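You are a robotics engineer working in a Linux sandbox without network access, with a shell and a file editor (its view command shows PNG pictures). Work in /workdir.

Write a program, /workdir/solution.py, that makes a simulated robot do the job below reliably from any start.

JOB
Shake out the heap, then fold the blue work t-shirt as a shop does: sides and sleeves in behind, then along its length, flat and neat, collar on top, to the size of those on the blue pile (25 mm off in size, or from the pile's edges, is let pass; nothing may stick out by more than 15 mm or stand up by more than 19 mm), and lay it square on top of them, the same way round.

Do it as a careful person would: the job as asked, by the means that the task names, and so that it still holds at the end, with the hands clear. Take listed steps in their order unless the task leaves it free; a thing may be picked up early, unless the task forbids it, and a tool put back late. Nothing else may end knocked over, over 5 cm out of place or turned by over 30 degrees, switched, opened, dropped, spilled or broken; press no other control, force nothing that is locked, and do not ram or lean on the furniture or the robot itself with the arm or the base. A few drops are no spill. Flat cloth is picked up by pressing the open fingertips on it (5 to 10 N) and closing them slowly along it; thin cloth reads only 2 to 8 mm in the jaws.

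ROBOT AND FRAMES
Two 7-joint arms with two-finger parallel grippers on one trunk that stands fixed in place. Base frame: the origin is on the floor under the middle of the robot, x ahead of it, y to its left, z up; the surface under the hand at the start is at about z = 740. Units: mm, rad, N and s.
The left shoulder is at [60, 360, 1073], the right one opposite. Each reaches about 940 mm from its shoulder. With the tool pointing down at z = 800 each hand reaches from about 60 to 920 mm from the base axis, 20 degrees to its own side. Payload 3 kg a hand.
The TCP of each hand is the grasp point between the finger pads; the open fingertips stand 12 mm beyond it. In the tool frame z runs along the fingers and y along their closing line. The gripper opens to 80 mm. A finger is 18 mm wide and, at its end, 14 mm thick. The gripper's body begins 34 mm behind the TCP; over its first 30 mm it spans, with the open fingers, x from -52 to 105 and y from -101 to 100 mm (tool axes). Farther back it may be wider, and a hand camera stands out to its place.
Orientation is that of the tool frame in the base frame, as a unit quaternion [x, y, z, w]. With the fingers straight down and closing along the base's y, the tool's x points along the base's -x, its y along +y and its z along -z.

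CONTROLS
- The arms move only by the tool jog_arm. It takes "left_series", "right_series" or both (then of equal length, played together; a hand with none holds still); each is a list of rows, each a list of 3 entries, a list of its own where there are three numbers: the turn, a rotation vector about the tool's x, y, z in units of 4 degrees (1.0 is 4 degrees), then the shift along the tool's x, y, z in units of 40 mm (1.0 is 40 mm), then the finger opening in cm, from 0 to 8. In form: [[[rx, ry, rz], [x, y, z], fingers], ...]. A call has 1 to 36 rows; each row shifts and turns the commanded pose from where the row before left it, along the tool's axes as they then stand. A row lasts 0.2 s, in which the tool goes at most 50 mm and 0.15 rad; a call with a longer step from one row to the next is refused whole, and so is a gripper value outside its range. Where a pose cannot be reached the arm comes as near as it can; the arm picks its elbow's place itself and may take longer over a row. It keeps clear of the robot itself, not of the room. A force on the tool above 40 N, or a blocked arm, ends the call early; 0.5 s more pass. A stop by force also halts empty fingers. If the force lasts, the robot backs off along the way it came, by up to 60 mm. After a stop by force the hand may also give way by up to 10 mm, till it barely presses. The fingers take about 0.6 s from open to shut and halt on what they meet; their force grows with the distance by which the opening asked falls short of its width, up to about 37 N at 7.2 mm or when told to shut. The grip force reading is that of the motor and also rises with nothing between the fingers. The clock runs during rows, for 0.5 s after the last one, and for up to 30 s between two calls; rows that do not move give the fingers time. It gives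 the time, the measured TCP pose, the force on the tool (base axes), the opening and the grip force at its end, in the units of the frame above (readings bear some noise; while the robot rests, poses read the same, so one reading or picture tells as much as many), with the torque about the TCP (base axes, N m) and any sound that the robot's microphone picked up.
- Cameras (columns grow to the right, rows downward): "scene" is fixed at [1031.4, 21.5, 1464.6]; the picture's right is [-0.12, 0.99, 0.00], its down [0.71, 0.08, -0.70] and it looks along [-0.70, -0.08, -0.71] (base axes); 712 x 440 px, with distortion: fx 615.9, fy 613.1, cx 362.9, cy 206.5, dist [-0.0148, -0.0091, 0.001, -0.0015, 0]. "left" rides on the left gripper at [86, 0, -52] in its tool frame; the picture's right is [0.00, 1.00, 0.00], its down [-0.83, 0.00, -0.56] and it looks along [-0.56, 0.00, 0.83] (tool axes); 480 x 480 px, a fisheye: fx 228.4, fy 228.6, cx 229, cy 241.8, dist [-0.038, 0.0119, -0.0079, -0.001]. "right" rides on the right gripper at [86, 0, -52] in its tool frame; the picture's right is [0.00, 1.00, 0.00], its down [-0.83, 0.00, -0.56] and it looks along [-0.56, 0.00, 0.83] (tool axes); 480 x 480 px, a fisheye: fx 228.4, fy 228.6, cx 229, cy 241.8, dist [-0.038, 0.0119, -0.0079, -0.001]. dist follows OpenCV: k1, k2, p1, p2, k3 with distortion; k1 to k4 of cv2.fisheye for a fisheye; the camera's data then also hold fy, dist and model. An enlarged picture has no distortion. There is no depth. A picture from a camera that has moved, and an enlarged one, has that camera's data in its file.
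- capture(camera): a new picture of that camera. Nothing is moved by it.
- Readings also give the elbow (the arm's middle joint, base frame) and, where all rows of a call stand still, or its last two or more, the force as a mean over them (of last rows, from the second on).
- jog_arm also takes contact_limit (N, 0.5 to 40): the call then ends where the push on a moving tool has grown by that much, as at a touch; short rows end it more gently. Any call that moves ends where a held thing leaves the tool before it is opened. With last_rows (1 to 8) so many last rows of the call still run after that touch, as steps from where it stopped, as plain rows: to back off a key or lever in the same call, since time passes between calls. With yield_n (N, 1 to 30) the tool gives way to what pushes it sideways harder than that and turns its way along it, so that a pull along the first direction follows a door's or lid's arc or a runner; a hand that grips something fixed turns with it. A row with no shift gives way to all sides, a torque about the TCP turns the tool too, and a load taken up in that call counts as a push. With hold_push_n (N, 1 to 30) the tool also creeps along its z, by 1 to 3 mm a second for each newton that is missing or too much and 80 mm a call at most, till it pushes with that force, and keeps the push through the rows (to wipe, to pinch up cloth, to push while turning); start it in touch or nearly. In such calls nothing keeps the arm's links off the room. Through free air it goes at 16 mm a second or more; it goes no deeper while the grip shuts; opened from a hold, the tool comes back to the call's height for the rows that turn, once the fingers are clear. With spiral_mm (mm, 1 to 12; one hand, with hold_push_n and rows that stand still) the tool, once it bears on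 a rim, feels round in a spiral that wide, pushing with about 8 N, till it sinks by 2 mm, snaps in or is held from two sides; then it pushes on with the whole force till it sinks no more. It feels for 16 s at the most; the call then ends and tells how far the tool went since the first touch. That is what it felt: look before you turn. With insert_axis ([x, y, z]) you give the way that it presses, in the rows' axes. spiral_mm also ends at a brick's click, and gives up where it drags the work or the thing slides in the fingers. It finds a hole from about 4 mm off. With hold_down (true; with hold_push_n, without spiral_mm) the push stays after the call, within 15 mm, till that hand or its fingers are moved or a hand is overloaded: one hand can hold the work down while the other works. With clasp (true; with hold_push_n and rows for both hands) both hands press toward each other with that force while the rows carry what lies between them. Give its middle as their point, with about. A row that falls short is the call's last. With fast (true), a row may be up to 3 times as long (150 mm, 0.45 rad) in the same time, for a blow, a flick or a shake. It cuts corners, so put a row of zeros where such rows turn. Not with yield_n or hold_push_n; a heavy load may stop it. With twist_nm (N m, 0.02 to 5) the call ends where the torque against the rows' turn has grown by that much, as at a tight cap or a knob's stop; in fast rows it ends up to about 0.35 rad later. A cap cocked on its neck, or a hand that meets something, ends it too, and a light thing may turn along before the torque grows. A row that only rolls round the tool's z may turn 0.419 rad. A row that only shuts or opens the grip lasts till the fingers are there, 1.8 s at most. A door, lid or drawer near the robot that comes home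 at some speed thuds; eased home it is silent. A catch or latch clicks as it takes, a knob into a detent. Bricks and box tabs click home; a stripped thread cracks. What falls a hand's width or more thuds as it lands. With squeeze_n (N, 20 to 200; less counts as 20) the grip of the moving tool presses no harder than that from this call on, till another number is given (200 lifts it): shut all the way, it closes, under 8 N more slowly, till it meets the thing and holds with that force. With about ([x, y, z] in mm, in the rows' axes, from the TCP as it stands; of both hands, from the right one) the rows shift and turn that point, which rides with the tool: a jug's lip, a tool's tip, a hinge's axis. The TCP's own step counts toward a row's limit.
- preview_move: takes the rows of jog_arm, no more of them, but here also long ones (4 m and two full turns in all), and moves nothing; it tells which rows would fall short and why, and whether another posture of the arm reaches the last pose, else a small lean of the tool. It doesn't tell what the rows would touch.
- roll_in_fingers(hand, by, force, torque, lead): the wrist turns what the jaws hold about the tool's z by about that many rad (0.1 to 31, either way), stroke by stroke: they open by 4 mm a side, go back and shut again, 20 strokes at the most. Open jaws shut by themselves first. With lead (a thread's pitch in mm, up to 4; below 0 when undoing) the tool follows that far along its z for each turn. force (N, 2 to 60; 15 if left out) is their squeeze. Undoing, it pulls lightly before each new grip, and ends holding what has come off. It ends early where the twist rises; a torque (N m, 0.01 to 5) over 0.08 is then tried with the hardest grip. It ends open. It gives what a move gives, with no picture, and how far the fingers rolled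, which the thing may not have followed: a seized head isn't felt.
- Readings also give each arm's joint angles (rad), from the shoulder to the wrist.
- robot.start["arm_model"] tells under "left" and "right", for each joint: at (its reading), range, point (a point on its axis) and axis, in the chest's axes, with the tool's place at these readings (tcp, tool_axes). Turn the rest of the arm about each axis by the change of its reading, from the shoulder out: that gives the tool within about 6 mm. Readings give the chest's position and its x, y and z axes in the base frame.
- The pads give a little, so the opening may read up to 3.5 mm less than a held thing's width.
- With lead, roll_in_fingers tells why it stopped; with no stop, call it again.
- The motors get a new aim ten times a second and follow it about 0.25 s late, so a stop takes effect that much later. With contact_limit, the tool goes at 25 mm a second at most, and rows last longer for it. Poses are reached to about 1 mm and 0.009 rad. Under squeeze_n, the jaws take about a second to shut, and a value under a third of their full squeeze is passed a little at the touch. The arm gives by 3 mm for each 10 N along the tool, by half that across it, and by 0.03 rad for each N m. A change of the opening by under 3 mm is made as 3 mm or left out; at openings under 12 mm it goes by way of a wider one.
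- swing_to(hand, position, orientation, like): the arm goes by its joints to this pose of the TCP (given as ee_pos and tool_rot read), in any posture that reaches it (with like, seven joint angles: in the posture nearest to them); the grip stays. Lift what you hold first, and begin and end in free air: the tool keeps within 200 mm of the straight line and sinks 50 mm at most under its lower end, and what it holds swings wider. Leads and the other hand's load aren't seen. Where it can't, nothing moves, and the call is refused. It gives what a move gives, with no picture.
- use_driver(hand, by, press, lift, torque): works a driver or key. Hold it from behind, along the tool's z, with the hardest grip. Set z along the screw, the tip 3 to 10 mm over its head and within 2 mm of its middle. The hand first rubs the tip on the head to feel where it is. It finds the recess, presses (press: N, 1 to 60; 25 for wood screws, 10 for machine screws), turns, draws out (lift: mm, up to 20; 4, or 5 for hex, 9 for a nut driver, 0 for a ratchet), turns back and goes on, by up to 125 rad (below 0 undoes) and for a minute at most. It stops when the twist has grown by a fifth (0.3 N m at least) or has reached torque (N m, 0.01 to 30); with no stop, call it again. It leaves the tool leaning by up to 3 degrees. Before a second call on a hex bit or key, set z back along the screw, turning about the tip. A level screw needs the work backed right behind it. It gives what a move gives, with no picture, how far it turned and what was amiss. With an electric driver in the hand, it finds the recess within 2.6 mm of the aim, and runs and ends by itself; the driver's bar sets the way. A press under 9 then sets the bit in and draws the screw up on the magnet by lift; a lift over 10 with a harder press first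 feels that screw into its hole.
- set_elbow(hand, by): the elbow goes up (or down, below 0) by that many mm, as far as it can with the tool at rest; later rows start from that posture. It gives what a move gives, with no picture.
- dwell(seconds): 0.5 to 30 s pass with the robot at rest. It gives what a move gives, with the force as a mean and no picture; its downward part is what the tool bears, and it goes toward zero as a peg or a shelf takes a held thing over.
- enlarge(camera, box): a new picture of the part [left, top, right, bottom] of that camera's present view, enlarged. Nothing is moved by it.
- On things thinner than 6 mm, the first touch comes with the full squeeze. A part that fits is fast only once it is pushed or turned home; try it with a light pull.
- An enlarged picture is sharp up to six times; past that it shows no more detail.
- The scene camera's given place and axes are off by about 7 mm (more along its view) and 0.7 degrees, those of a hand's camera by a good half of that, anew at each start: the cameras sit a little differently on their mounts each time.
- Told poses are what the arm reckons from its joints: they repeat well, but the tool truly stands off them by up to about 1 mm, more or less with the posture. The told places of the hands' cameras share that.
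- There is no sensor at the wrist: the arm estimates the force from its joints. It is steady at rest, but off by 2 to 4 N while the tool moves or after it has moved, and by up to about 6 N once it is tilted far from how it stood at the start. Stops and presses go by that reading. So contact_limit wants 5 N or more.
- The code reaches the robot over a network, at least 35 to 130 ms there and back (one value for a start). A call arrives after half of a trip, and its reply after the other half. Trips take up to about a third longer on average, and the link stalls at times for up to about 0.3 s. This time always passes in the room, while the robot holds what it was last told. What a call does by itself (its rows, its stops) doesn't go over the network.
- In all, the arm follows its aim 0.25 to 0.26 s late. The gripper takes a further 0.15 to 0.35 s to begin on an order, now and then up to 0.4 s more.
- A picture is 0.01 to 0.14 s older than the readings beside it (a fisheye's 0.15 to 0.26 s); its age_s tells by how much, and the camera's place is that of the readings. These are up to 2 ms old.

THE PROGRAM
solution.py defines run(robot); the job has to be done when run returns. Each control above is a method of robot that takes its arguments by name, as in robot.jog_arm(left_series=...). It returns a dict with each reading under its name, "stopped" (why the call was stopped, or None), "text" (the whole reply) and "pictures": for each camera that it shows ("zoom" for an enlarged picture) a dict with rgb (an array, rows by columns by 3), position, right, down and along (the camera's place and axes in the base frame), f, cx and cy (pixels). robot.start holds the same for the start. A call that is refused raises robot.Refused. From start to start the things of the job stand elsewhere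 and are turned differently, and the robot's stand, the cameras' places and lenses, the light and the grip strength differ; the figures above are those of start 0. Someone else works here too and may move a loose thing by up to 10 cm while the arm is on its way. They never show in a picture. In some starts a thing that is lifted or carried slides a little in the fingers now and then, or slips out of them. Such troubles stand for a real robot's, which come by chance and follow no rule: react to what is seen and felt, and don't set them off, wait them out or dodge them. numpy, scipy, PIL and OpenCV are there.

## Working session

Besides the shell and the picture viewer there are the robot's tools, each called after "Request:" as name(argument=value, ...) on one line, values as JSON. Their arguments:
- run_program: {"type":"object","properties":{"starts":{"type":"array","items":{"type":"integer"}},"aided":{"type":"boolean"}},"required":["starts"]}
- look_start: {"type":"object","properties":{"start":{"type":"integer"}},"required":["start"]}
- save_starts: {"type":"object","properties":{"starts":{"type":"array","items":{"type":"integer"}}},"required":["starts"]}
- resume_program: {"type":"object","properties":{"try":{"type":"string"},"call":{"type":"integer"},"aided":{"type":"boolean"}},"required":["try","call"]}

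Start 0 reads:
time: 0.0
left_ee_pos: [572.2, 204.8, 1060.1]
left_tool_rot: [-0.001, 1.0, 0.0, 0.0]
left_force: [0.0, 0.0, 0.0]
left_ft_torque: [0.0, 0.0, 0.0]
left_grip_width: 80.0
left_grip_force: 0.1
left_joint angles: [0.19, -0.024, 0.103, 2.128, 0.002, 1.04, 0.293]
left_elbow: [131.0, 338.0, 1391.1]
right_ee_pos: [634.0, -259.8, 1066.3]
right_tool_rot: [0.0, 1.0, 0.0, 0.0]
right_force: [0.0, 0.0, 0.0]
right_ft_torque: [0.0, 0.0, 0.0]
right_grip_width: 80.0
right_grip_force: 0.0
right_joint angles: [0.087, 0.108, 0.089, 1.946, -0.01, 1.087, 0.18]
right_elbow: [175.0, -342.8, 1378.1]
chest position: [-0.0, 0.1, 1073.0]
chest axes: [[1.0, 0.0004, 0.0], [-0.0004, 1.0, 0.0], [0.0, 0.0, 1.0]]
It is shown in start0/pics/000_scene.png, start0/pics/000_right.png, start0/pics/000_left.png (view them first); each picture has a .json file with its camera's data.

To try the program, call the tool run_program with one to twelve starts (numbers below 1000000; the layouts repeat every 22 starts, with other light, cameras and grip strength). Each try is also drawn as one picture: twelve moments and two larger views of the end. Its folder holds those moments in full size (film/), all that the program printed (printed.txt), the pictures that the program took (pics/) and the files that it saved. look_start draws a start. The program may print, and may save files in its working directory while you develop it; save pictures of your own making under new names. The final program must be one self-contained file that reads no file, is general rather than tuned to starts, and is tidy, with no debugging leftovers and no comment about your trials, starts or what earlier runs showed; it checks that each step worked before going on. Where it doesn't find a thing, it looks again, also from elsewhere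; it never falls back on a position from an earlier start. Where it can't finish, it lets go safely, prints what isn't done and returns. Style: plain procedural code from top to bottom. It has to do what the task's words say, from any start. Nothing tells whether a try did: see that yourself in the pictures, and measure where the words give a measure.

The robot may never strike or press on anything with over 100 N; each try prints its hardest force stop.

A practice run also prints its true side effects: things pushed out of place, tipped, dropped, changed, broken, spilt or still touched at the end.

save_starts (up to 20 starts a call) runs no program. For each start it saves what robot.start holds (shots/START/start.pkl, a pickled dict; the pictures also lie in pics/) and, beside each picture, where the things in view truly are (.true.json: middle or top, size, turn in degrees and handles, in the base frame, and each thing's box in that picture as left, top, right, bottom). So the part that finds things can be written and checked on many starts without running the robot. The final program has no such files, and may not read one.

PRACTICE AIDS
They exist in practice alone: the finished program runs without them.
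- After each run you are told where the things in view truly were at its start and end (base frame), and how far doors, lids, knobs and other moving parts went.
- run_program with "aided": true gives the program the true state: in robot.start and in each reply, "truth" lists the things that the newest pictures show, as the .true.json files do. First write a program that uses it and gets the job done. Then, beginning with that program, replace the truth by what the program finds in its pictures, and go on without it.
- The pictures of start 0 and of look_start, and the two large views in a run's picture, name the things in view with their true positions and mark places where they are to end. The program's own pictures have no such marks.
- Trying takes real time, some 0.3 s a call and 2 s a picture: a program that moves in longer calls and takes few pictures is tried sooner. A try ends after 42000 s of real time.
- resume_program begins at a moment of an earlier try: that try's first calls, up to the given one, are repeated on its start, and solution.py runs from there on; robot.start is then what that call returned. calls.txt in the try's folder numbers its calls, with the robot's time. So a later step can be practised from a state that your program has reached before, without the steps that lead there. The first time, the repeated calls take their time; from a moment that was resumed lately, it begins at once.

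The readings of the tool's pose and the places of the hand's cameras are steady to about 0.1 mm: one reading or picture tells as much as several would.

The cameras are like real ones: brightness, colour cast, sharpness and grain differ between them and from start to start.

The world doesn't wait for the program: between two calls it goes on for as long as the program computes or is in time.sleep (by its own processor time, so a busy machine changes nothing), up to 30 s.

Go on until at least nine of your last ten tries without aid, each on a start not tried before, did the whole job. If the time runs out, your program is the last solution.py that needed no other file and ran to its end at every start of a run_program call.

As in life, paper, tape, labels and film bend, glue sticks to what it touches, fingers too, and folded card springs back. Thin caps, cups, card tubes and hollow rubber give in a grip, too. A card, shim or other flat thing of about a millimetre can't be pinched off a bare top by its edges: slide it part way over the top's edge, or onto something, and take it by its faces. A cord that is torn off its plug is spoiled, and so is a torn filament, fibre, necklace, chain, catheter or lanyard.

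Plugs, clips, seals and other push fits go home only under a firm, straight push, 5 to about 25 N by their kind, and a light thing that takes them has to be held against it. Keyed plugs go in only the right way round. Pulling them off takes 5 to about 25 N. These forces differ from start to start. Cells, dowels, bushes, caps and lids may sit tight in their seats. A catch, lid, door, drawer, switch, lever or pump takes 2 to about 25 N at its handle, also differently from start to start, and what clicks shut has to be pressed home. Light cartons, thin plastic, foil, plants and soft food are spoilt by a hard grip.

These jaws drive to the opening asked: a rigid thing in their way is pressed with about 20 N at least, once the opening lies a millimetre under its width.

```bash
cd /workdir; ls -laR . | head -50; cat start0/pics/*.json; nproc; free -g; python3 -V; python3 -c "import cv2, numpy, scipy; print(cv2.__version__, numpy.__version__, scipy.__version__)"
```

```text
.:
total 16
drwxr-xr-x  4 agent agent 4096 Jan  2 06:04 .
drwxr-xr-x 22 root  root  4096 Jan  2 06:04 ..
drwxr-xr-x  2 agent agent 4096 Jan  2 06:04 pics
drwxr-xr-x  3 agent agent 4096 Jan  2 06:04 start0

./pics:
total 8
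drwxr-xr-x 2 agent agent 4096 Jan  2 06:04 .
drwxr-xr-x 4 agent agent 4096 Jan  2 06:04 ..

./start0:
total 12
drwxr-xr-x 3 agent agent 4096 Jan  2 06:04 .
drwxr-xr-x 4 agent agent 4096 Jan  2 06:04 ..
drwxr-xr-x 2 agent agent 4096 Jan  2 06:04 pics

./start0/pics:
total 928
drwxr-xr-x 2 agent agent   4096 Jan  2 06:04 .
drwxr-xr-x 3 agent agent   4096 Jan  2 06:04 ..
-rw-r--r-- 1 agent agent    269 Jan  1  1970 000_left.json
-rw-r--r-- 1 agent agent 272205 Jan  1  1970 000_left.png
-rw-r--r-- 1 agent agent    267 Jan  1  1970 000_right.json
-rw-r--r-- 1 agent agent 234405 Jan  1  1970 000_right.png
-rw-r--r-- 1 agent agent    271 Jan  1  1970 000_scene.json
-rw-r--r-- 1 agent agent 417544 Jan  1  1970 000_scene.png
{"position": [483.7, 204.9, 1112.4], "right": [-0.0011, 1.0, 0.0007], "down": [0.8282, 0.0006, 0.5605], "along": [0.5605, 0.0012, -0.8282], "f": 228.4, "cx": 229.0, "cy": 241.8, "fy": 228.6, "dist": [-0.038, 0.0119, -0.0079, -0.001], "model": "fisheye", "age_s": 0.211}{"position": [547.4, -259.1, 1117.6], "right": [-0.0007, 1.0, 0.0005], "down": [0.8279, 0.0003, 0.561], "along": [0.561, 0.0008, -0.8279], "f": 228.4, "cx": 229.0, "cy": 241.8, "fy": 228.6, "dist": [-0.038, 0.0119, -0.0079, -0.001], "model": "fisheye", "age_s": 0.23}{"position": [1031.4, 21.5, 1464.6], "right": [-0.118, 0.993, 0.0], "down": [0.7051, 0.0838, -0.7042], "along": [-0.6992, -0.0831, -0.71], "f": 615.9, "cx": 362.9, "cy": 206.5, "fy": 613.1, "dist": [-0.0148, -0.0091, 0.001, -0.0015, 0], "model": "radial", "age_s": 0.027}2
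               total        used        free      shared  buff/cache   available
Mem:               3           0           3           0           0           3
Swap:              0           0           0
Python 3.13.15
4.12.0 2.3.5 1.16.1
```

View /workdir/start0/pics/000_scene.png

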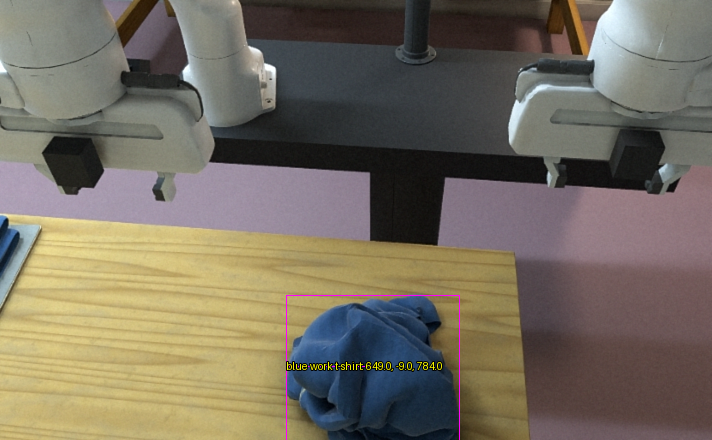

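View /workdir/start0/pics/000_right.png

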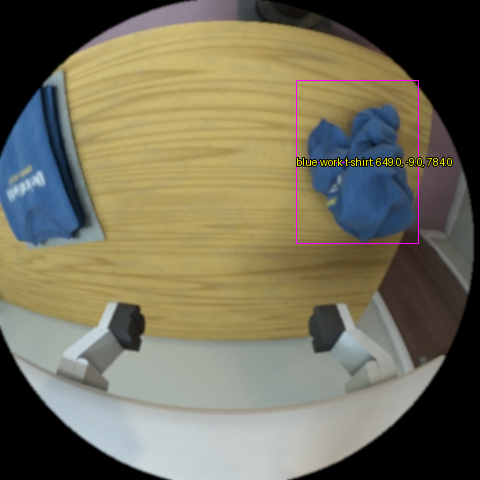

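View /workdir/start0/pics/000_left.png

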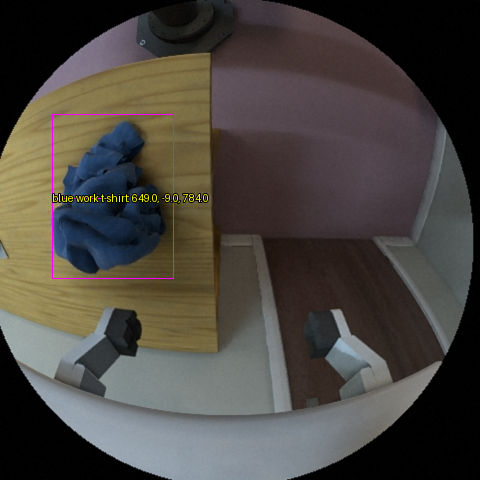

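Request:
save_starts(starts=[0,1,2,3,4,5,6,7,8,9,10,11])

```text
shots/0: start.pkl, pics/000_scene.true.json, pics/000_right.true.json, pics/000_left.true.json
shots/1: start.pkl, pics/000_scene.true.json, pics/000_right.true.json, pics/000_left.true.json
shots/2: start.pkl, pics/000_scene.true.json, pics/000_right.true.json, pics/000_left.true.json
shots/3: start.pkl, pics/000_scene.true.json, pics/000_right.true.json, pics/000_left.true.json
shots/4: start.pkl, pics/000_scene.true.json, pics/000_right.true.json, pics/000_left.true.json
shots/5: start.pkl, pics/000_scene.true.json, pics/000_right.true.json, pics/000_left.true.json
shots/6: start.pkl, pics/000_scene.true.json, pics/000_right.true.json, pics/000_left.true.json
shots/7: start.pkl, pics/000_scene.true.json, pics/000_right.true.json, pics/000_left.true.json
shots/8: start.pkl, pics/000_scene.true.json, pics/000_right.true.json, pics/000_left.true.json
shots/9: start.pkl, pics/000_scene.true.json, pics/000_right.true.json, pics/000_left.true.json
shots/10: start.pkl, pics/000_scene.true.json, pics/000_right.true.json, pics/000_left.true.json
shots/11: start.pkl, pics/000_scene.true.json, pics/000_right.true.json, pics/000_left.true.json
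```

Request:
look_start(start=1)

```text
time: 0.0
left_ee_pos: [510.2, 222.4, 1116.0]
left_tool_rot: [0.0, 1.0, 0.0, 0.001]
left_force: [0.0, 0.0, 0.0]
left_ft_torque: [0.0, 0.0, 0.0]
left_grip_width: 80.0
left_grip_force: 0.0
left_joint angles: [0.143, -0.265, 0.141, 2.241, 0.04, 1.162, 0.265]
left_elbow: [54.0, 348.9, 1398.8]
right_ee_pos: [631.5, -242.7, 1099.4]
right_tool_rot: [0.003, 1.0, 0.003, -0.002]
right_force: [0.0, 0.0, 0.0]
right_ft_torque: [0.0, 0.0, 0.0]
right_grip_width: 80.0
right_grip_force: 0.1
right_joint angles: [0.119, 0.087, 0.086, 1.885, -0.002, 1.171, 0.209]
right_elbow: [168.0, -340.2, 1381.0]
chest position: [-0.0, 0.1, 1073.1]
chest axes: [[1.0, 0.0004, 0.0], [-0.0004, 1.0, 0.0], [0.0, 0.0, 1.0]]
pictures: runs/002_start1/pics/000_scene.png, runs/002_start1/pics/000_right.png, runs/002_start1/pics/000_left.png
```

```bash
cd /workdir; for i in 0 1 2 3; do echo == $i; for c in scene left right; do cat shots/$i/pics/000_$c.true.json; echo; done; done; python3 -c "
import pickle
d=pickle.load(open('shots/0/start.pkl','rb'))
for k,v in d.items():
    if k!='pictures': print(k, v)
for k,v in d['pictures'].items(): print(k, {a:(b.shape if hasattr(b,'shape') and b.ndim>1 else b) for a,b in v.items()})
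"
cat > montage.py <<'E'
import sys, cv2, numpy as np
def montage(files, out, cols, w):
    ims=[]
    for f in files:
        im=cv2.imread(f); s=w/im.shape[1]; im=cv2.resize(im,None,fx=s,fy=s,interpolation=cv2.INTER_AREA if s<1 else cv2.INTER_CUBIC)
        cv2.putText(im,f[-28:],(3,12),0,0.4,(0,255,255),1); ims.append(im)
    h=max(i.shape[0] for i in ims); rows=(len(ims)+cols-1)//cols
    M=np.zeros((rows*h,cols*w,3),np.uint8)
    for k,i in enumerate(ims): M[k//cols*h:k//cols*h+i.shape[0],k%cols*w:k%cols*w+i.shape[1]]=i[:,:w]
    cv2.imwrite(out,M)
if __name__=='__main__': montage(sys.argv[4:],sys.argv[1],int(sys.argv[2]),int(sys.argv[3]))
E
python3 montage.py m.png 3 520 $(for i in 0 1 2 3 4 5 6 7 8 9 10 11; do echo shots/$i/pics/000_scene.png; done)
python3 montage.py m2.png 6 300 $(for i in 0 1 2 3 4 5 6 7 8 9 10 11; do echo shots/$i/pics/000_right.png shots/$i/pics/000_left.png; done)
```

```text
== 0
{"time_s": 0.0, "things": [{"name": "blue work t-shirt", "centre": [649.0, -9.0, 784.0], "corners": [[495.0, 41.0, 747.0], [556.0, -104.0, 742.0], [730.0, -65.0, 802.0], [712.0, 87.0, 743.0]], "top_z": 885.0, "own_corners": [[631.0, 84.0, 744.0], [669.0, -18.0, 742.0], [513.0, 58.0, 752.0], [702.0, 65.0, 741.0]], "lies_open": 0.12, "neck": [628.0, -123.0, 744.0], "box": [286, 295, 459, 443]}]}
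{"time_s": 0.0, "things": [{"name": "blue work t-shirt", "centre": [649.0, -9.0, 784.0], "corners": [[495.0, 41.0, 747.0], [556.0, -104.0, 742.0], [730.0, -65.0, 802.0], [712.0, 87.0, 743.0]], "top_z": 885.0, "own_corners": [[631.0, 84.0, 744.0], [669.0, -18.0, 742.0], [513.0, 58.0, 752.0], [702.0, 65.0, 741.0]], "lies_open": 0.12, "neck": [628.0, -123.0, 744.0], "box": [52, 114, 173, 278]}]}
{"time_s": 0.0, "things": [{"name": "blue work t-shirt", "centre": [649.0, -9.0, 784.0], "corners": [[495.0, 41.0, 747.0], [556.0, -104.0, 742.0], [730.0, -65.0, 802.0], [712.0, 87.0, 743.0]], "top_z": 885.0, "own_corners": [[631.0, 84.0, 744.0], [669.0, -18.0, 742.0], [513.0, 58.0, 752.0], [702.0, 65.0, 741.0]], "lies_open": 0.12, "neck": [628.0, -123.0, 744.0], "box": [296, 80, 418, 243]}]}
== 1
{"time_s": 0.0, "things": [{"name": "blue work t-shirt", "centre": [536.0, 62.0, 784.0], "corners": [[382.0, 107.0, 747.0], [478.0, -57.0, 749.0], [619.0, 9.0, 802.0], [596.0, 161.0, 743.0]], "top_z": 885.0, "own_corners": [[516.0, 155.0, 744.0], [557.0, 54.0, 742.0], [398.0, 125.0, 752.0], [588.0, 139.0, 741.0]], "lies_open": 0.12, "neck": [519.0, -52.0, 744.0], "box": [197, 243, 367, 413]}]}
{"time_s": 0.0, "things": [{"name": "blue work t-shirt", "centre": [536.0, 62.0, 784.0], "corners": [[382.0, 107.0, 747.0], [478.0, -57.0, 749.0], [619.0, 9.0, 802.0], [596.0, 161.0, 743.0]], "top_z": 885.0, "own_corners": [[516.0, 155.0, 744.0], [557.0, 54.0, 742.0], [398.0, 125.0, 752.0], [588.0, 139.0, 741.0]], "lies_open": 0.12, "neck": [519.0, -52.0, 744.0], "box": [82, 87, 205, 236]}]}
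{"time_s": 0.0, "things": [{"name": "blue work t-shirt", "centre": [536.0, 62.0, 784.0], "corners": [[382.0, 107.0, 747.0], [478.0, -57.0, 749.0], [619.0, 9.0, 802.0], [596.0, 161.0, 743.0]], "top_z": 885.0, "own_corners": [[516.0, 155.0, 744.0], [557.0, 54.0, 742.0], [398.0, 125.0, 752.0], [588.0, 139.0, 741.0]], "lies_open": 0.12, "neck": [519.0, -52.0, 744.0], "box": [310, 34, 441, 191]}]}
== 2
{"time_s": 0.0, "things": [{"name": "blue work t-shirt", "centre": [613.0, 98.0, 784.0], "corners": [[452.0, 98.0, 747.0], [555.0, -21.0, 742.0], [708.0, 70.0, 802.0], [643.0, 209.0, 743.0]], "top_z": 884.0, "own_corners": [[568.0, 182.0, 744.0], [635.0, 96.0, 742.0], [463.0, 120.0, 752.0], [641.0, 185.0, 741.0]], "lies_open": 0.12, "neck": [629.0, -17.0, 744.0], "box": [340, 300, 518, 443]}]}
{"time_s": 0.0, "things": [{"name": "blue work t-shirt", "centre": [613.0, 98.0, 784.0], "corners": [[452.0, 98.0, 747.0], [555.0, -21.0, 742.0], [708.0, 70.0, 802.0], [643.0, 209.0, 743.0]], "top_z": 884.0, "own_corners": [[568.0, 182.0, 744.0], [635.0, 96.0, 742.0], [463.0, 120.0, 752.0], [641.0, 185.0, 741.0]], "lies_open": 0.12, "neck": [629.0, -17.0, 744.0], "box": [52, 109, 175, 279]}]}
{"time_s": 0.0, "things": [{"name": "blue work t-shirt", "centre": [613.0, 98.0, 784.0], "corners": [[452.0, 98.0, 747.0], [555.0, -21.0, 742.0], [708.0, 70.0, 802.0], [643.0, 209.0, 743.0]], "top_z": 884.0, "own_corners": [[568.0, 182.0, 744.0], [635.0, 96.0, 742.0], [463.0, 120.0, 752.0], [641.0, 185.0, 741.0]], "lies_open": 0.12, "neck": [629.0, -17.0, 744.0], "box": [297, 124, 403, 270]}]}
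== 3
{"time_s": 0.0, "things": [{"name": "blue work t-shirt", "centre": [585.0, 31.0, 784.0], "corners": [[431.0, 81.0, 747.0], [492.0, -64.0, 742.0], [666.0, -25.0, 802.0], [647.0, 127.0, 743.0]], "top_z": 885.0, "own_corners": [[567.0, 124.0, 744.0], [605.0, 22.0, 742.0], [449.0, 98.0, 752.0], [638.0, 105.0, 741.0]], "lies_open": 0.12, "neck": [564.0, -83.0, 744.0], "box": [291, 244, 465, 399]}]}
{"time_s": 0.0, "things": [{"name": "blue work t-shirt", "centre": [585.0, 31.0, 784.0], "corners": [[431.0, 81.0, 747.0], [492.0, -64.0, 742.0], [666.0, -25.0, 802.0], [647.0, 127.0, 743.0]], "top_z": 885.0, "own_corners": [[567.0, 124.0, 744.0], [605.0, 22.0, 742.0], [449.0, 98.0, 752.0], [638.0, 105.0, 741.0]], "lies_open": 0.12, "neck": [564.0, -83.0, 744.0], "box": [12, 122, 125, 290]}]}
{"time_s": 0.0, "things": [{"name": "blue work t-shirt", "centre": [585.0, 31.0, 784.0], "corners": [[431.0, 81.0, 747.0], [492.0, -64.0, 742.0], [666.0, -25.0, 802.0], [647.0, 127.0, 743.0]], "top_z": 885.0, "own_corners": [[567.0, 124.0, 744.0], [605.0, 22.0, 742.0], [449.0, 98.0, 752.0], [638.0, 105.0, 741.0]], "lies_open": 0.12, "neck": [564.0, -83.0, 744.0], "box": [280, 60, 406, 216]}]}
stopped None
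text time: 0.0
left_ee_pos: [572.2, 204.8, 1060.1]
left_tool_rot: [-0.001, 1.0, 0.0, 0.0]
left_force: [0.0, 0.0, 0.0]
left_ft_torque: [0.0, 0.0, 0.0]
left_grip_width: 80.0
left_grip_force: 0.1
left_joint angles: [0.19, -0.024, 0.103, 2.128, 0.002, 1.04, 0.293]
left_elbow: [131.0, 338.0, 1391.1]
right_ee_pos: [634.0, -259.8, 1066.3]
right_tool_rot: [0.0, 1.0, 0.0, 0.0]
right_force: [0.0, 0.0, 0.0]
right_ft_torque: [0.0, 0.0, 0.0]
right_grip_width: 80.0
right_grip_force: 0.0
right_joint angles: [0.087, 0.108, 0.089, 1.946, -0.01, 1.087, 0.18]
right_elbow: [175.0, -342.8, 1378.1]
chest position: [-0.0, 0.1, 1073.0]
chest axes: [[1.0, 0.0004, 0.0], [-0.0004, 1.0, 0.0], [0.0, 0.0, 1.0]]
time 0.0
left_ee_pos [572.2, 204.8, 1060.1]
left_tool_rot [-0.001, 1.0, 0.0, 0.0]
left_force [0.0, 0.0, 0.0]
left_ft_torque [0.0, 0.0, 0.0]
left_grip_width 80.0
left_grip_force 0.1
left_joint angles [0.19, -0.024, 0.103, 2.128, 0.002, 1.04, 0.293]
left_elbow [131.0, 338.0, 1391.1]
right_ee_pos [634.0, -259.8, 1066.3]
right_tool_rot [0.0, 1.0, 0.0, 0.0]
right_force [0.0, 0.0, 0.0]
right_ft_torque [0.0, 0.0, 0.0]
right_grip_width 80.0
right_grip_force 0.0
right_joint angles [0.087, 0.108, 0.089, 1.946, -0.01, 1.087, 0.18]
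right_elbow [175.0, -342.8, 1378.1]
chest position [-0.0, 0.1, 1073.0]
chest axes [[1.0, 0.0004, 0.0], [-0.0004, 1.0, 0.0], [0.0, 0.0, 1.0]]
arm_model {'left': {'at': [0.19042, -0.02513, 0.10332, 2.12773, 0.00262, 1.03952, 0.29322], 'range': [[-2.86234, 2.86234], [-1.72788, 1.72788], [-2.86234, 2.86234], [0.10472, 3.03687], [-2.86234, 2.86234], [-0.57596, 3.12414], [-3.64774, 2.07694]], 'point': [[60.0, 360.0, 0.0], [60.0, 360.0, 0.0], [52.2, 361.5, 315.9], [131.1, 337.6, 318.0], [488.0, 230.0, 194.3], [488.0, 230.0, 194.3], [572.2, 204.7, 87.2]], 'axis': [[0.0, 0.0, -1.0], [0.1893, 0.9819, 0.0], [0.0247, -0.0048, -0.9997], [0.2896, 0.9572, 0.0026], [-0.8253, 0.2483, 0.5072], [0.2883, 0.9575, 0.0003], [0.0006, -0.0005, 1.0]], 'slides': [False, False, False, False, False, False, False], 'tcp': [572.2, 204.7, -12.8], 'tool_axes': [[-1.0, -0.0008, 0.0006], [-0.0008, 1.0, 0.0005], [-0.0006, 0.0005, -1.0]]}, 'right': {'at': [0.08657, 0.10804, 0.08866, 1.94534, -0.01065, 1.08821, 0.17942], 'range': [[-2.86234, 2.86234], [-1.72788, 1.72788], [-2.86234, 2.86234], [0.10472, 3.03687], [-2.86234, 2.86234], [-0.57596, 3.12414], [-3.64774, 2.07694]], 'point': [[60.0, -360.0, 0.0], [60.0, -360.0, 0.0], [94.0, -357.0, 314.2], [174.7, -342.7, 305.3], [547.3, -275.9, 200.3], [547.3, -275.9, 200.3], [633.9, -260.2, 93.3]], 'axis': [[0.0, 0.0, 1.0], [-0.0865, 0.9963, 0.0], [0.1075, 0.0093, 0.9942], [-0.1738, 0.9847, 0.0095], [0.8717, 0.1584, -0.4638], [-0.1787, 0.9839, 0.0001], [0.0003, 0.0001, -1.0]], 'slides': [False, False, False, False, False, False, False], 'tcp': [633.9, -260.2, -6.7], 'tool_axes': [[-1.0, -0.0003, -0.0003], [-0.0003, 1.0, 0.0001], [0.0003, 0.0001, -1.0]]}}
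scene {'position': array([1031.4,   21.5, 1464.6]), 'right': array([-0.118,  0.993,  0.   ]), 'down': array([ 0.7051,  0.0838, -0.7042]), 'along': array([-0.6992, -0.0831, -0.71  ]), 'f': 615.9, 'cx': 362.9, 'cy': 206.5, 'fy': 613.1, 'dist': array([-0.0148, -0.0091,  0.001 , -0.0015,  0.    ]), 'model': 'radial', 'age_s': 0.027, 'rgb': (440, 712, 3)}
right {'position': array([ 547.4, -259.1, 1117.6]), 'right': array([-7.e-04,  1.e+00,  5.e-04]), 'down': array([8.279e-01, 3.000e-04, 5.610e-01]), 'along': array([ 5.610e-01,  8.000e-04, -8.279e-01]), 'f': 228.4, 'cx': 229.0, 'cy': 241.8, 'fy': 228.6, 'dist': array([-0.038 ,  0.0119, -0.0079, -0.001 ]), 'model': 'fisheye', 'age_s': 0.23, 'rgb': (480, 480, 3)}
left {'position': array([ 483.7,  204.9, 1112.4]), 'right': array([-1.1e-03,  1.0e+00,  7.0e-04]), 'down': array([8.282e-01, 6.000e-04, 5.605e-01]), 'along': array([ 0.5605,  0.0012, -0.8282]), 'f': 228.4, 'cx': 229.0, 'cy': 241.8, 'fy': 228.6, 'dist': array([-0.038 ,  0.0119, -0.0079, -0.001 ]), 'model': 'fisheye', 'age_s': 0.211, 'rgb': (480, 480, 3)}
```

View /workdir/m.png

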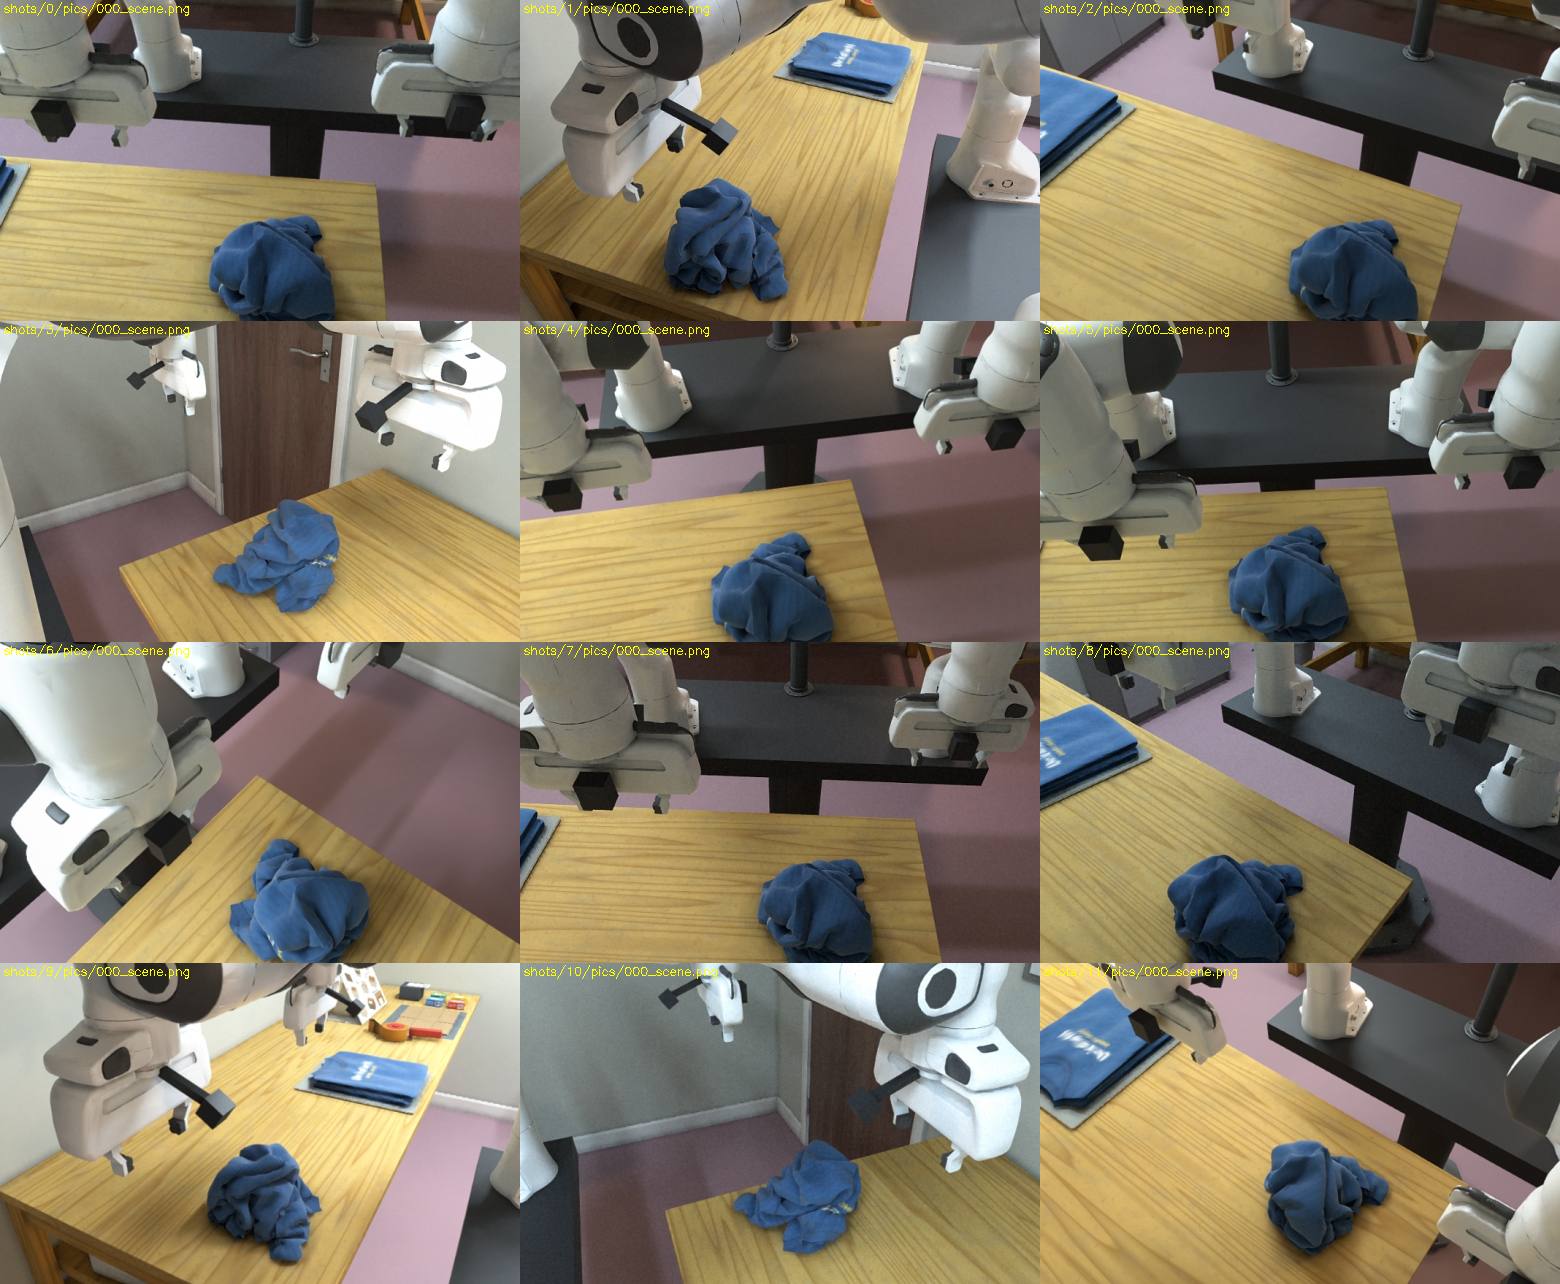

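View /workdir/m2.png

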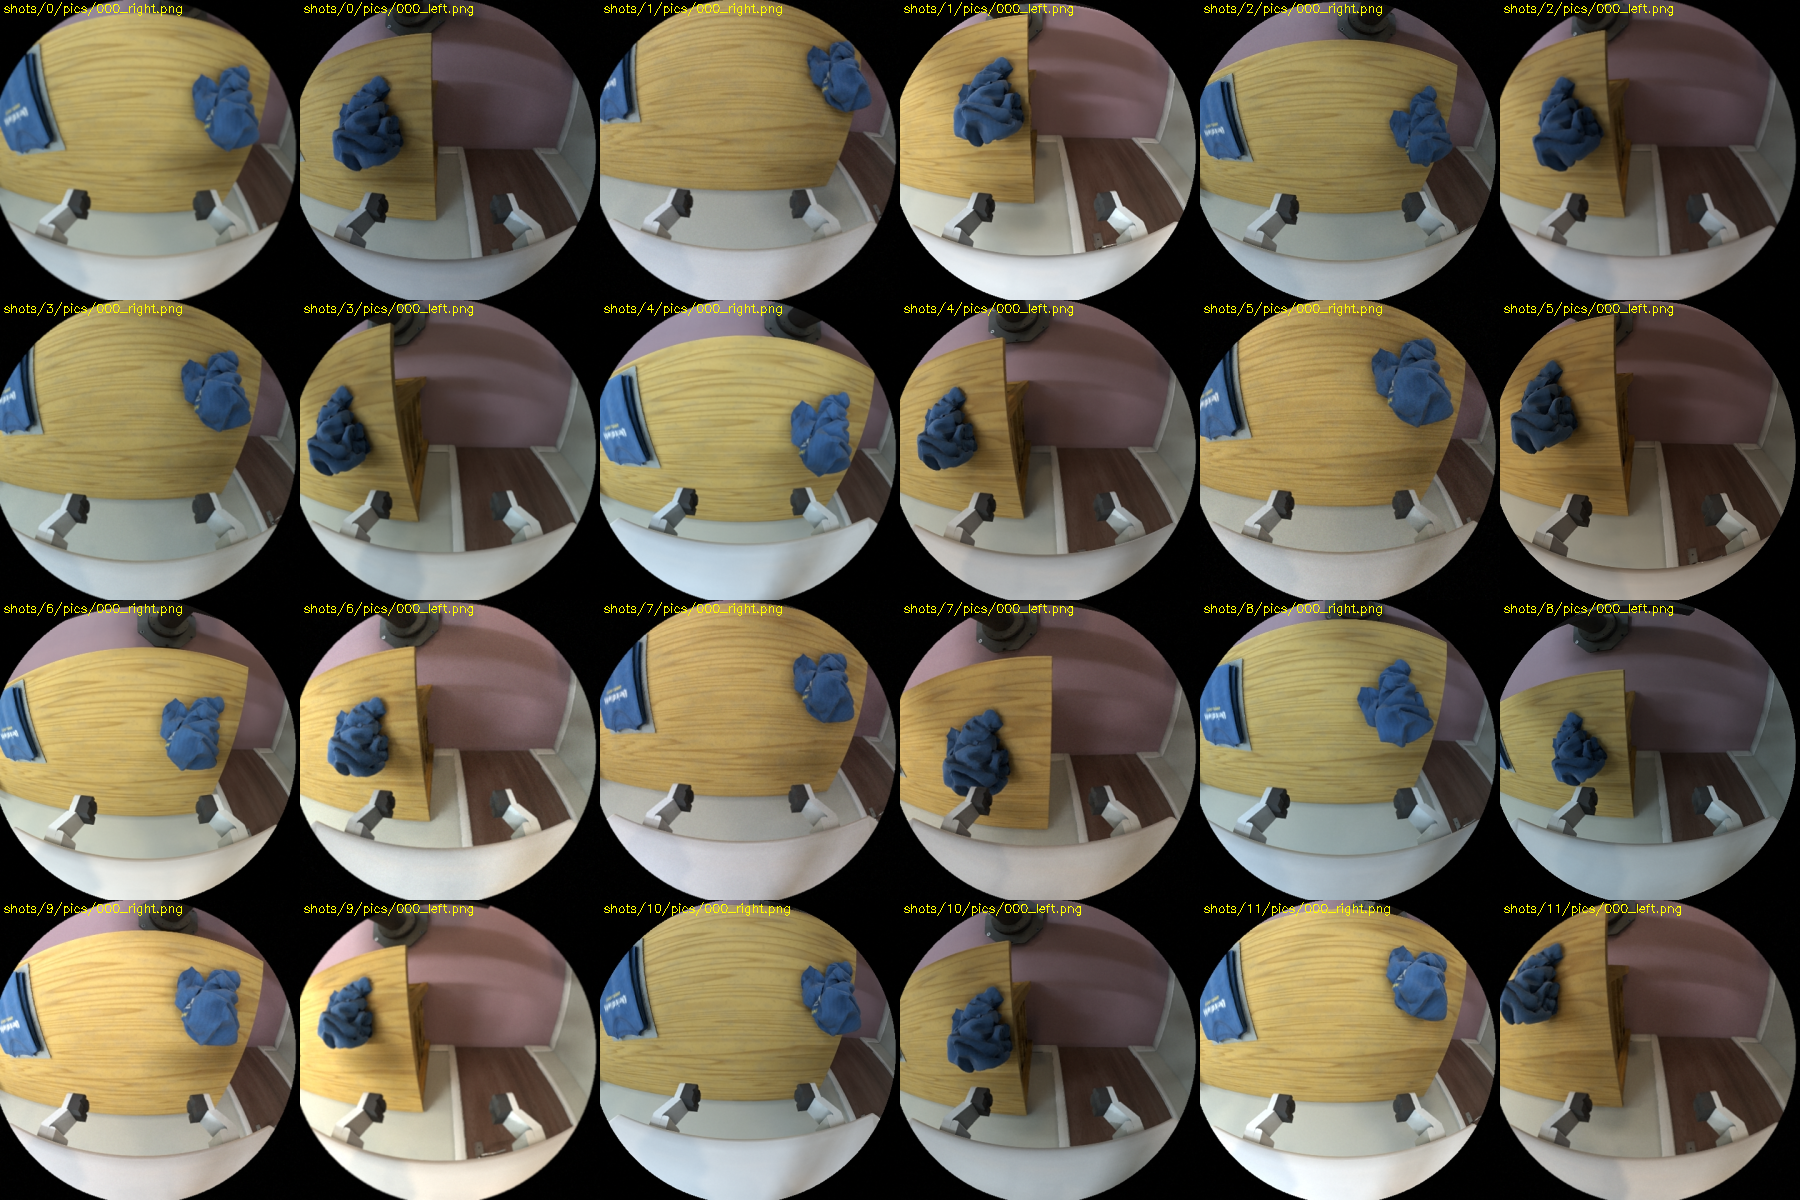

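Request:
save_starts(starts=[12,13,14,15,16,17,18,19,20,21,22,23,44,45])

```text
shots/12: start.pkl, pics/000_scene.true.json, pics/000_right.true.json, pics/000_left.true.json
shots/13: start.pkl, pics/000_scene.true.json, pics/000_right.true.json, pics/000_left.true.json
shots/14: start.pkl, pics/000_scene.true.json, pics/000_right.true.json, pics/000_left.true.json
shots/15: start.pkl, pics/000_scene.true.json, pics/000_right.true.json, pics/000_left.true.json
shots/16: start.pkl, pics/000_scene.true.json, pics/000_right.true.json, pics/000_left.true.json
shots/17: start.pkl, pics/000_scene.true.json, pics/000_right.true.json, pics/000_left.true.json
shots/18: start.pkl, pics/000_scene.true.json, pics/000_right.true.json, pics/000_left.true.json
shots/19: start.pkl, pics/000_scene.true.json, pics/000_right.true.json, pics/000_left.true.json
shots/20: start.pkl, pics/000_scene.true.json, pics/000_right.true.json, pics/000_left.true.json
shots/21: start.pkl, pics/000_scene.true.json, pics/000_right.true.json, pics/000_left.true.json
shots/22: start.pkl, pics/000_scene.true.json, pics/000_right.true.json, pics/000_left.true.json
shots/23: start.pkl, pics/000_scene.true.json, pics/000_right.true.json, pics/000_left.true.json
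shots/44: start.pkl, pics/000_scene.true.json, pics/000_right.true.json, pics/000_left.true.json
shots/45: start.pkl, pics/000_scene.true.json, pics/000_right.true.json, pics/000_left.true.json
```

```bash
cd /workdir; cat > geo.py <<'E'
import numpy as np, cv2
def project(p, P):
    P=np.asarray(P,float); d=P-np.asarray(p['position'])
    x=d@np.asarray(p['right']); y=d@np.asarray(p['down']); z=d@np.asarray(p['along'])
    k=p.get('dist'); fy=p.get('fy',p['f'])
    if p.get('model')=='fisheye':
        r=np.hypot(x,y)+1e-9; t=np.arctan2(r,z); t2=t*t
        td=t*(1+t2*(k[0]+t2*(k[1]+t2*(k[2]+t2*k[3]))))
        return p['cx']+p['f']*td*x/r, p['cy']+fy*td*y/r, t<1.1
    zz=np.maximum(z,1e-6); a=x/zz; b=y/zz; r2=a*a+b*b
    if k is not None:
        s=1+r2*(k[0]+r2*(k[1]+r2*k[4]))
        a,b=a*s+2*k[2]*a*b+k[3]*(r2+2*a*a), b*s+k[2]*(r2+2*b*b)+2*k[3]*a*b
    return p['cx']+p['f']*a, p['cy']+fy*b, (z>0)&(r2<1.0)
def ortho(p, z=740, x0=100,x1=1100,y0=-1100,y1=500,s=2.0):
    # image: up = +x, left = +y
    xs=np.arange(x1,x0,-s); ys=np.arange(y1,y0,-s)
    X,Y=np.meshgrid(xs,ys,indexing='ij')
    u,v,ok=project(p,np.stack([X,Y,np.full_like(X,z)],-1))
    im=cv2.remap(p['rgb'],u.astype('f4'),v.astype('f4'),cv2.INTER_LINEAR)
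    im[~ok]=0
    return im
def grid(im,x1=1100,y1=500,s=2.0,step=100):
    im=im.copy()
    for x in range(int(x1//step*step),int(x1-im.shape[0]*s),-step):
        r=int((x1-x)/s); im[r,::3]=(255,255,255); cv2.putText(im,str(x),(2,r-2),0,0.35,(255,0,0),1)
    for y in range(int(y1//step*step),int(y1-im.shape[1]*s),-step):
        c=int((y1-y)/s); im[::3,c]=(255,255,255); cv2.putText(im,str(y),(c+2,10),0,0.35,(255,0,0),1)
    return im
E
python3 -c "
import pickle,json
from geo import *
ims=[]
for i in list(range(24))+[44,45]:
    d=pickle.load(open(f'shots/{i}/start.pkl','rb'))
    t=json.load(open(f'shots/{i}/pics/000_left.true.json'))['things']
    t2=json.load(open(f'shots/{i}/pics/000_scene.true.json'))['things']
    c=np.array(t[0]['centre']); n=np.array(t[0]['neck'])
    print(i,c,round(np.degrees(np.arctan2(*(n-c)[1::-1]))),t[0]['top_z'],t[0]['lies_open'],d['pictures']['scene']['position'],[ (a['name'],a.get('centre')) for a in t2[1:]])
    if i<9: ims.append(grid(ortho(d['pictures']['right'],s=2.5),s=2.5))
M=np.vstack([np.hstack(ims[k:k+3]) for k in (0,3,6)])
cv2.imwrite('m.png',M[...,::-1])
"
```

```text
0 [649.  -9. 784.] -100 885.0 0.12 [1031.4   21.5 1464.6] []
1 [536.  62. 784.] -98 885.0 0.12 [ 224.4  549.9 1465. ] []
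2 [613.  98. 784.] -82 884.0 0.12 [ 997.   185.  1462.8] []
3 [585.  31. 784.] -100 885.0 0.12 [ 131.1 -534.3 1358.1] []
4 [ 607. -131.  784.] -105 885.0 0.12 [ 896.6 -162.6 1566.2] []
5 [496.   8. 784.] -98 885.0 0.12 [ 854.1   30.1 1553.2] []
6 [607. -18. 784.] -116 885.0 0.12 [ 720.9 -279.9 1534.4] []
7 [611.  59. 784.] -109 885.0 0.12 [1008.7   16.8 1514.5] []
8 [673.  89. 784.] -82 885.0 0.12 [ 955.6  468.2 1442.7] []
9 [555.   3. 784.] -118 885.0 0.12 [ 191.2  634.5 1392.9] []
10 [624.  22. 784.] -104 885.0 0.12 [ 309.5 -604.9 1407.8] []
11 [519. -59. 784.] -122 885.0 0.12 [ 851.1  184.8 1601.2] []
12 [588. -65. 784.] -95 885.0 0.12 [ 212.5 -564.8 1384.2] []
13 [493.   9. 784.] -102 885.0 0.12 [ 360.1 -495.  1414.8] []
14 [524.  99. 784.] -110 885.0 0.12 [ 374.9 -510.8 1388. ] []
15 [579. -17. 784.] -103 885.0 0.12 [ 365.3 -689.6 1399.4] []
16 [675.   2. 784.] -127 885.0 0.12 [1022.1  412.  1326.6] []
17 [535.  73. 784.] -93 885.0 0.12 [ 913.7  164.9 1606.9] []
18 [532.  -8. 784.] -94 885.0 0.12 [ 363.9 -564.  1417.7] []
19 [543.  -5. 784.] -86 885.0 0.12 [ 183.2 -609.  1355.5] []
20 [561.  98. 784.] -90 885.0 0.12 [ 304.4  659.8 1445.2] []
21 [605.  16. 784.] -113 885.0 0.12 [ 174.1  611.6 1370.6] []
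22 [649.  -9. 784.] -100 885.0 0.12 [ 768.4 -445.  1491.9] []
23 [536.  62. 784.] -98 885.0 0.12 [ 196.5  532.3 1471.6] []
44 [649.  -9. 784.] -100 885.0 0.12 [ 865.8  344.3 1473.4] []
45 [536.  62. 784.] -98 885.0 0.12 [ 873.4  -26.3 1574.8] []
```

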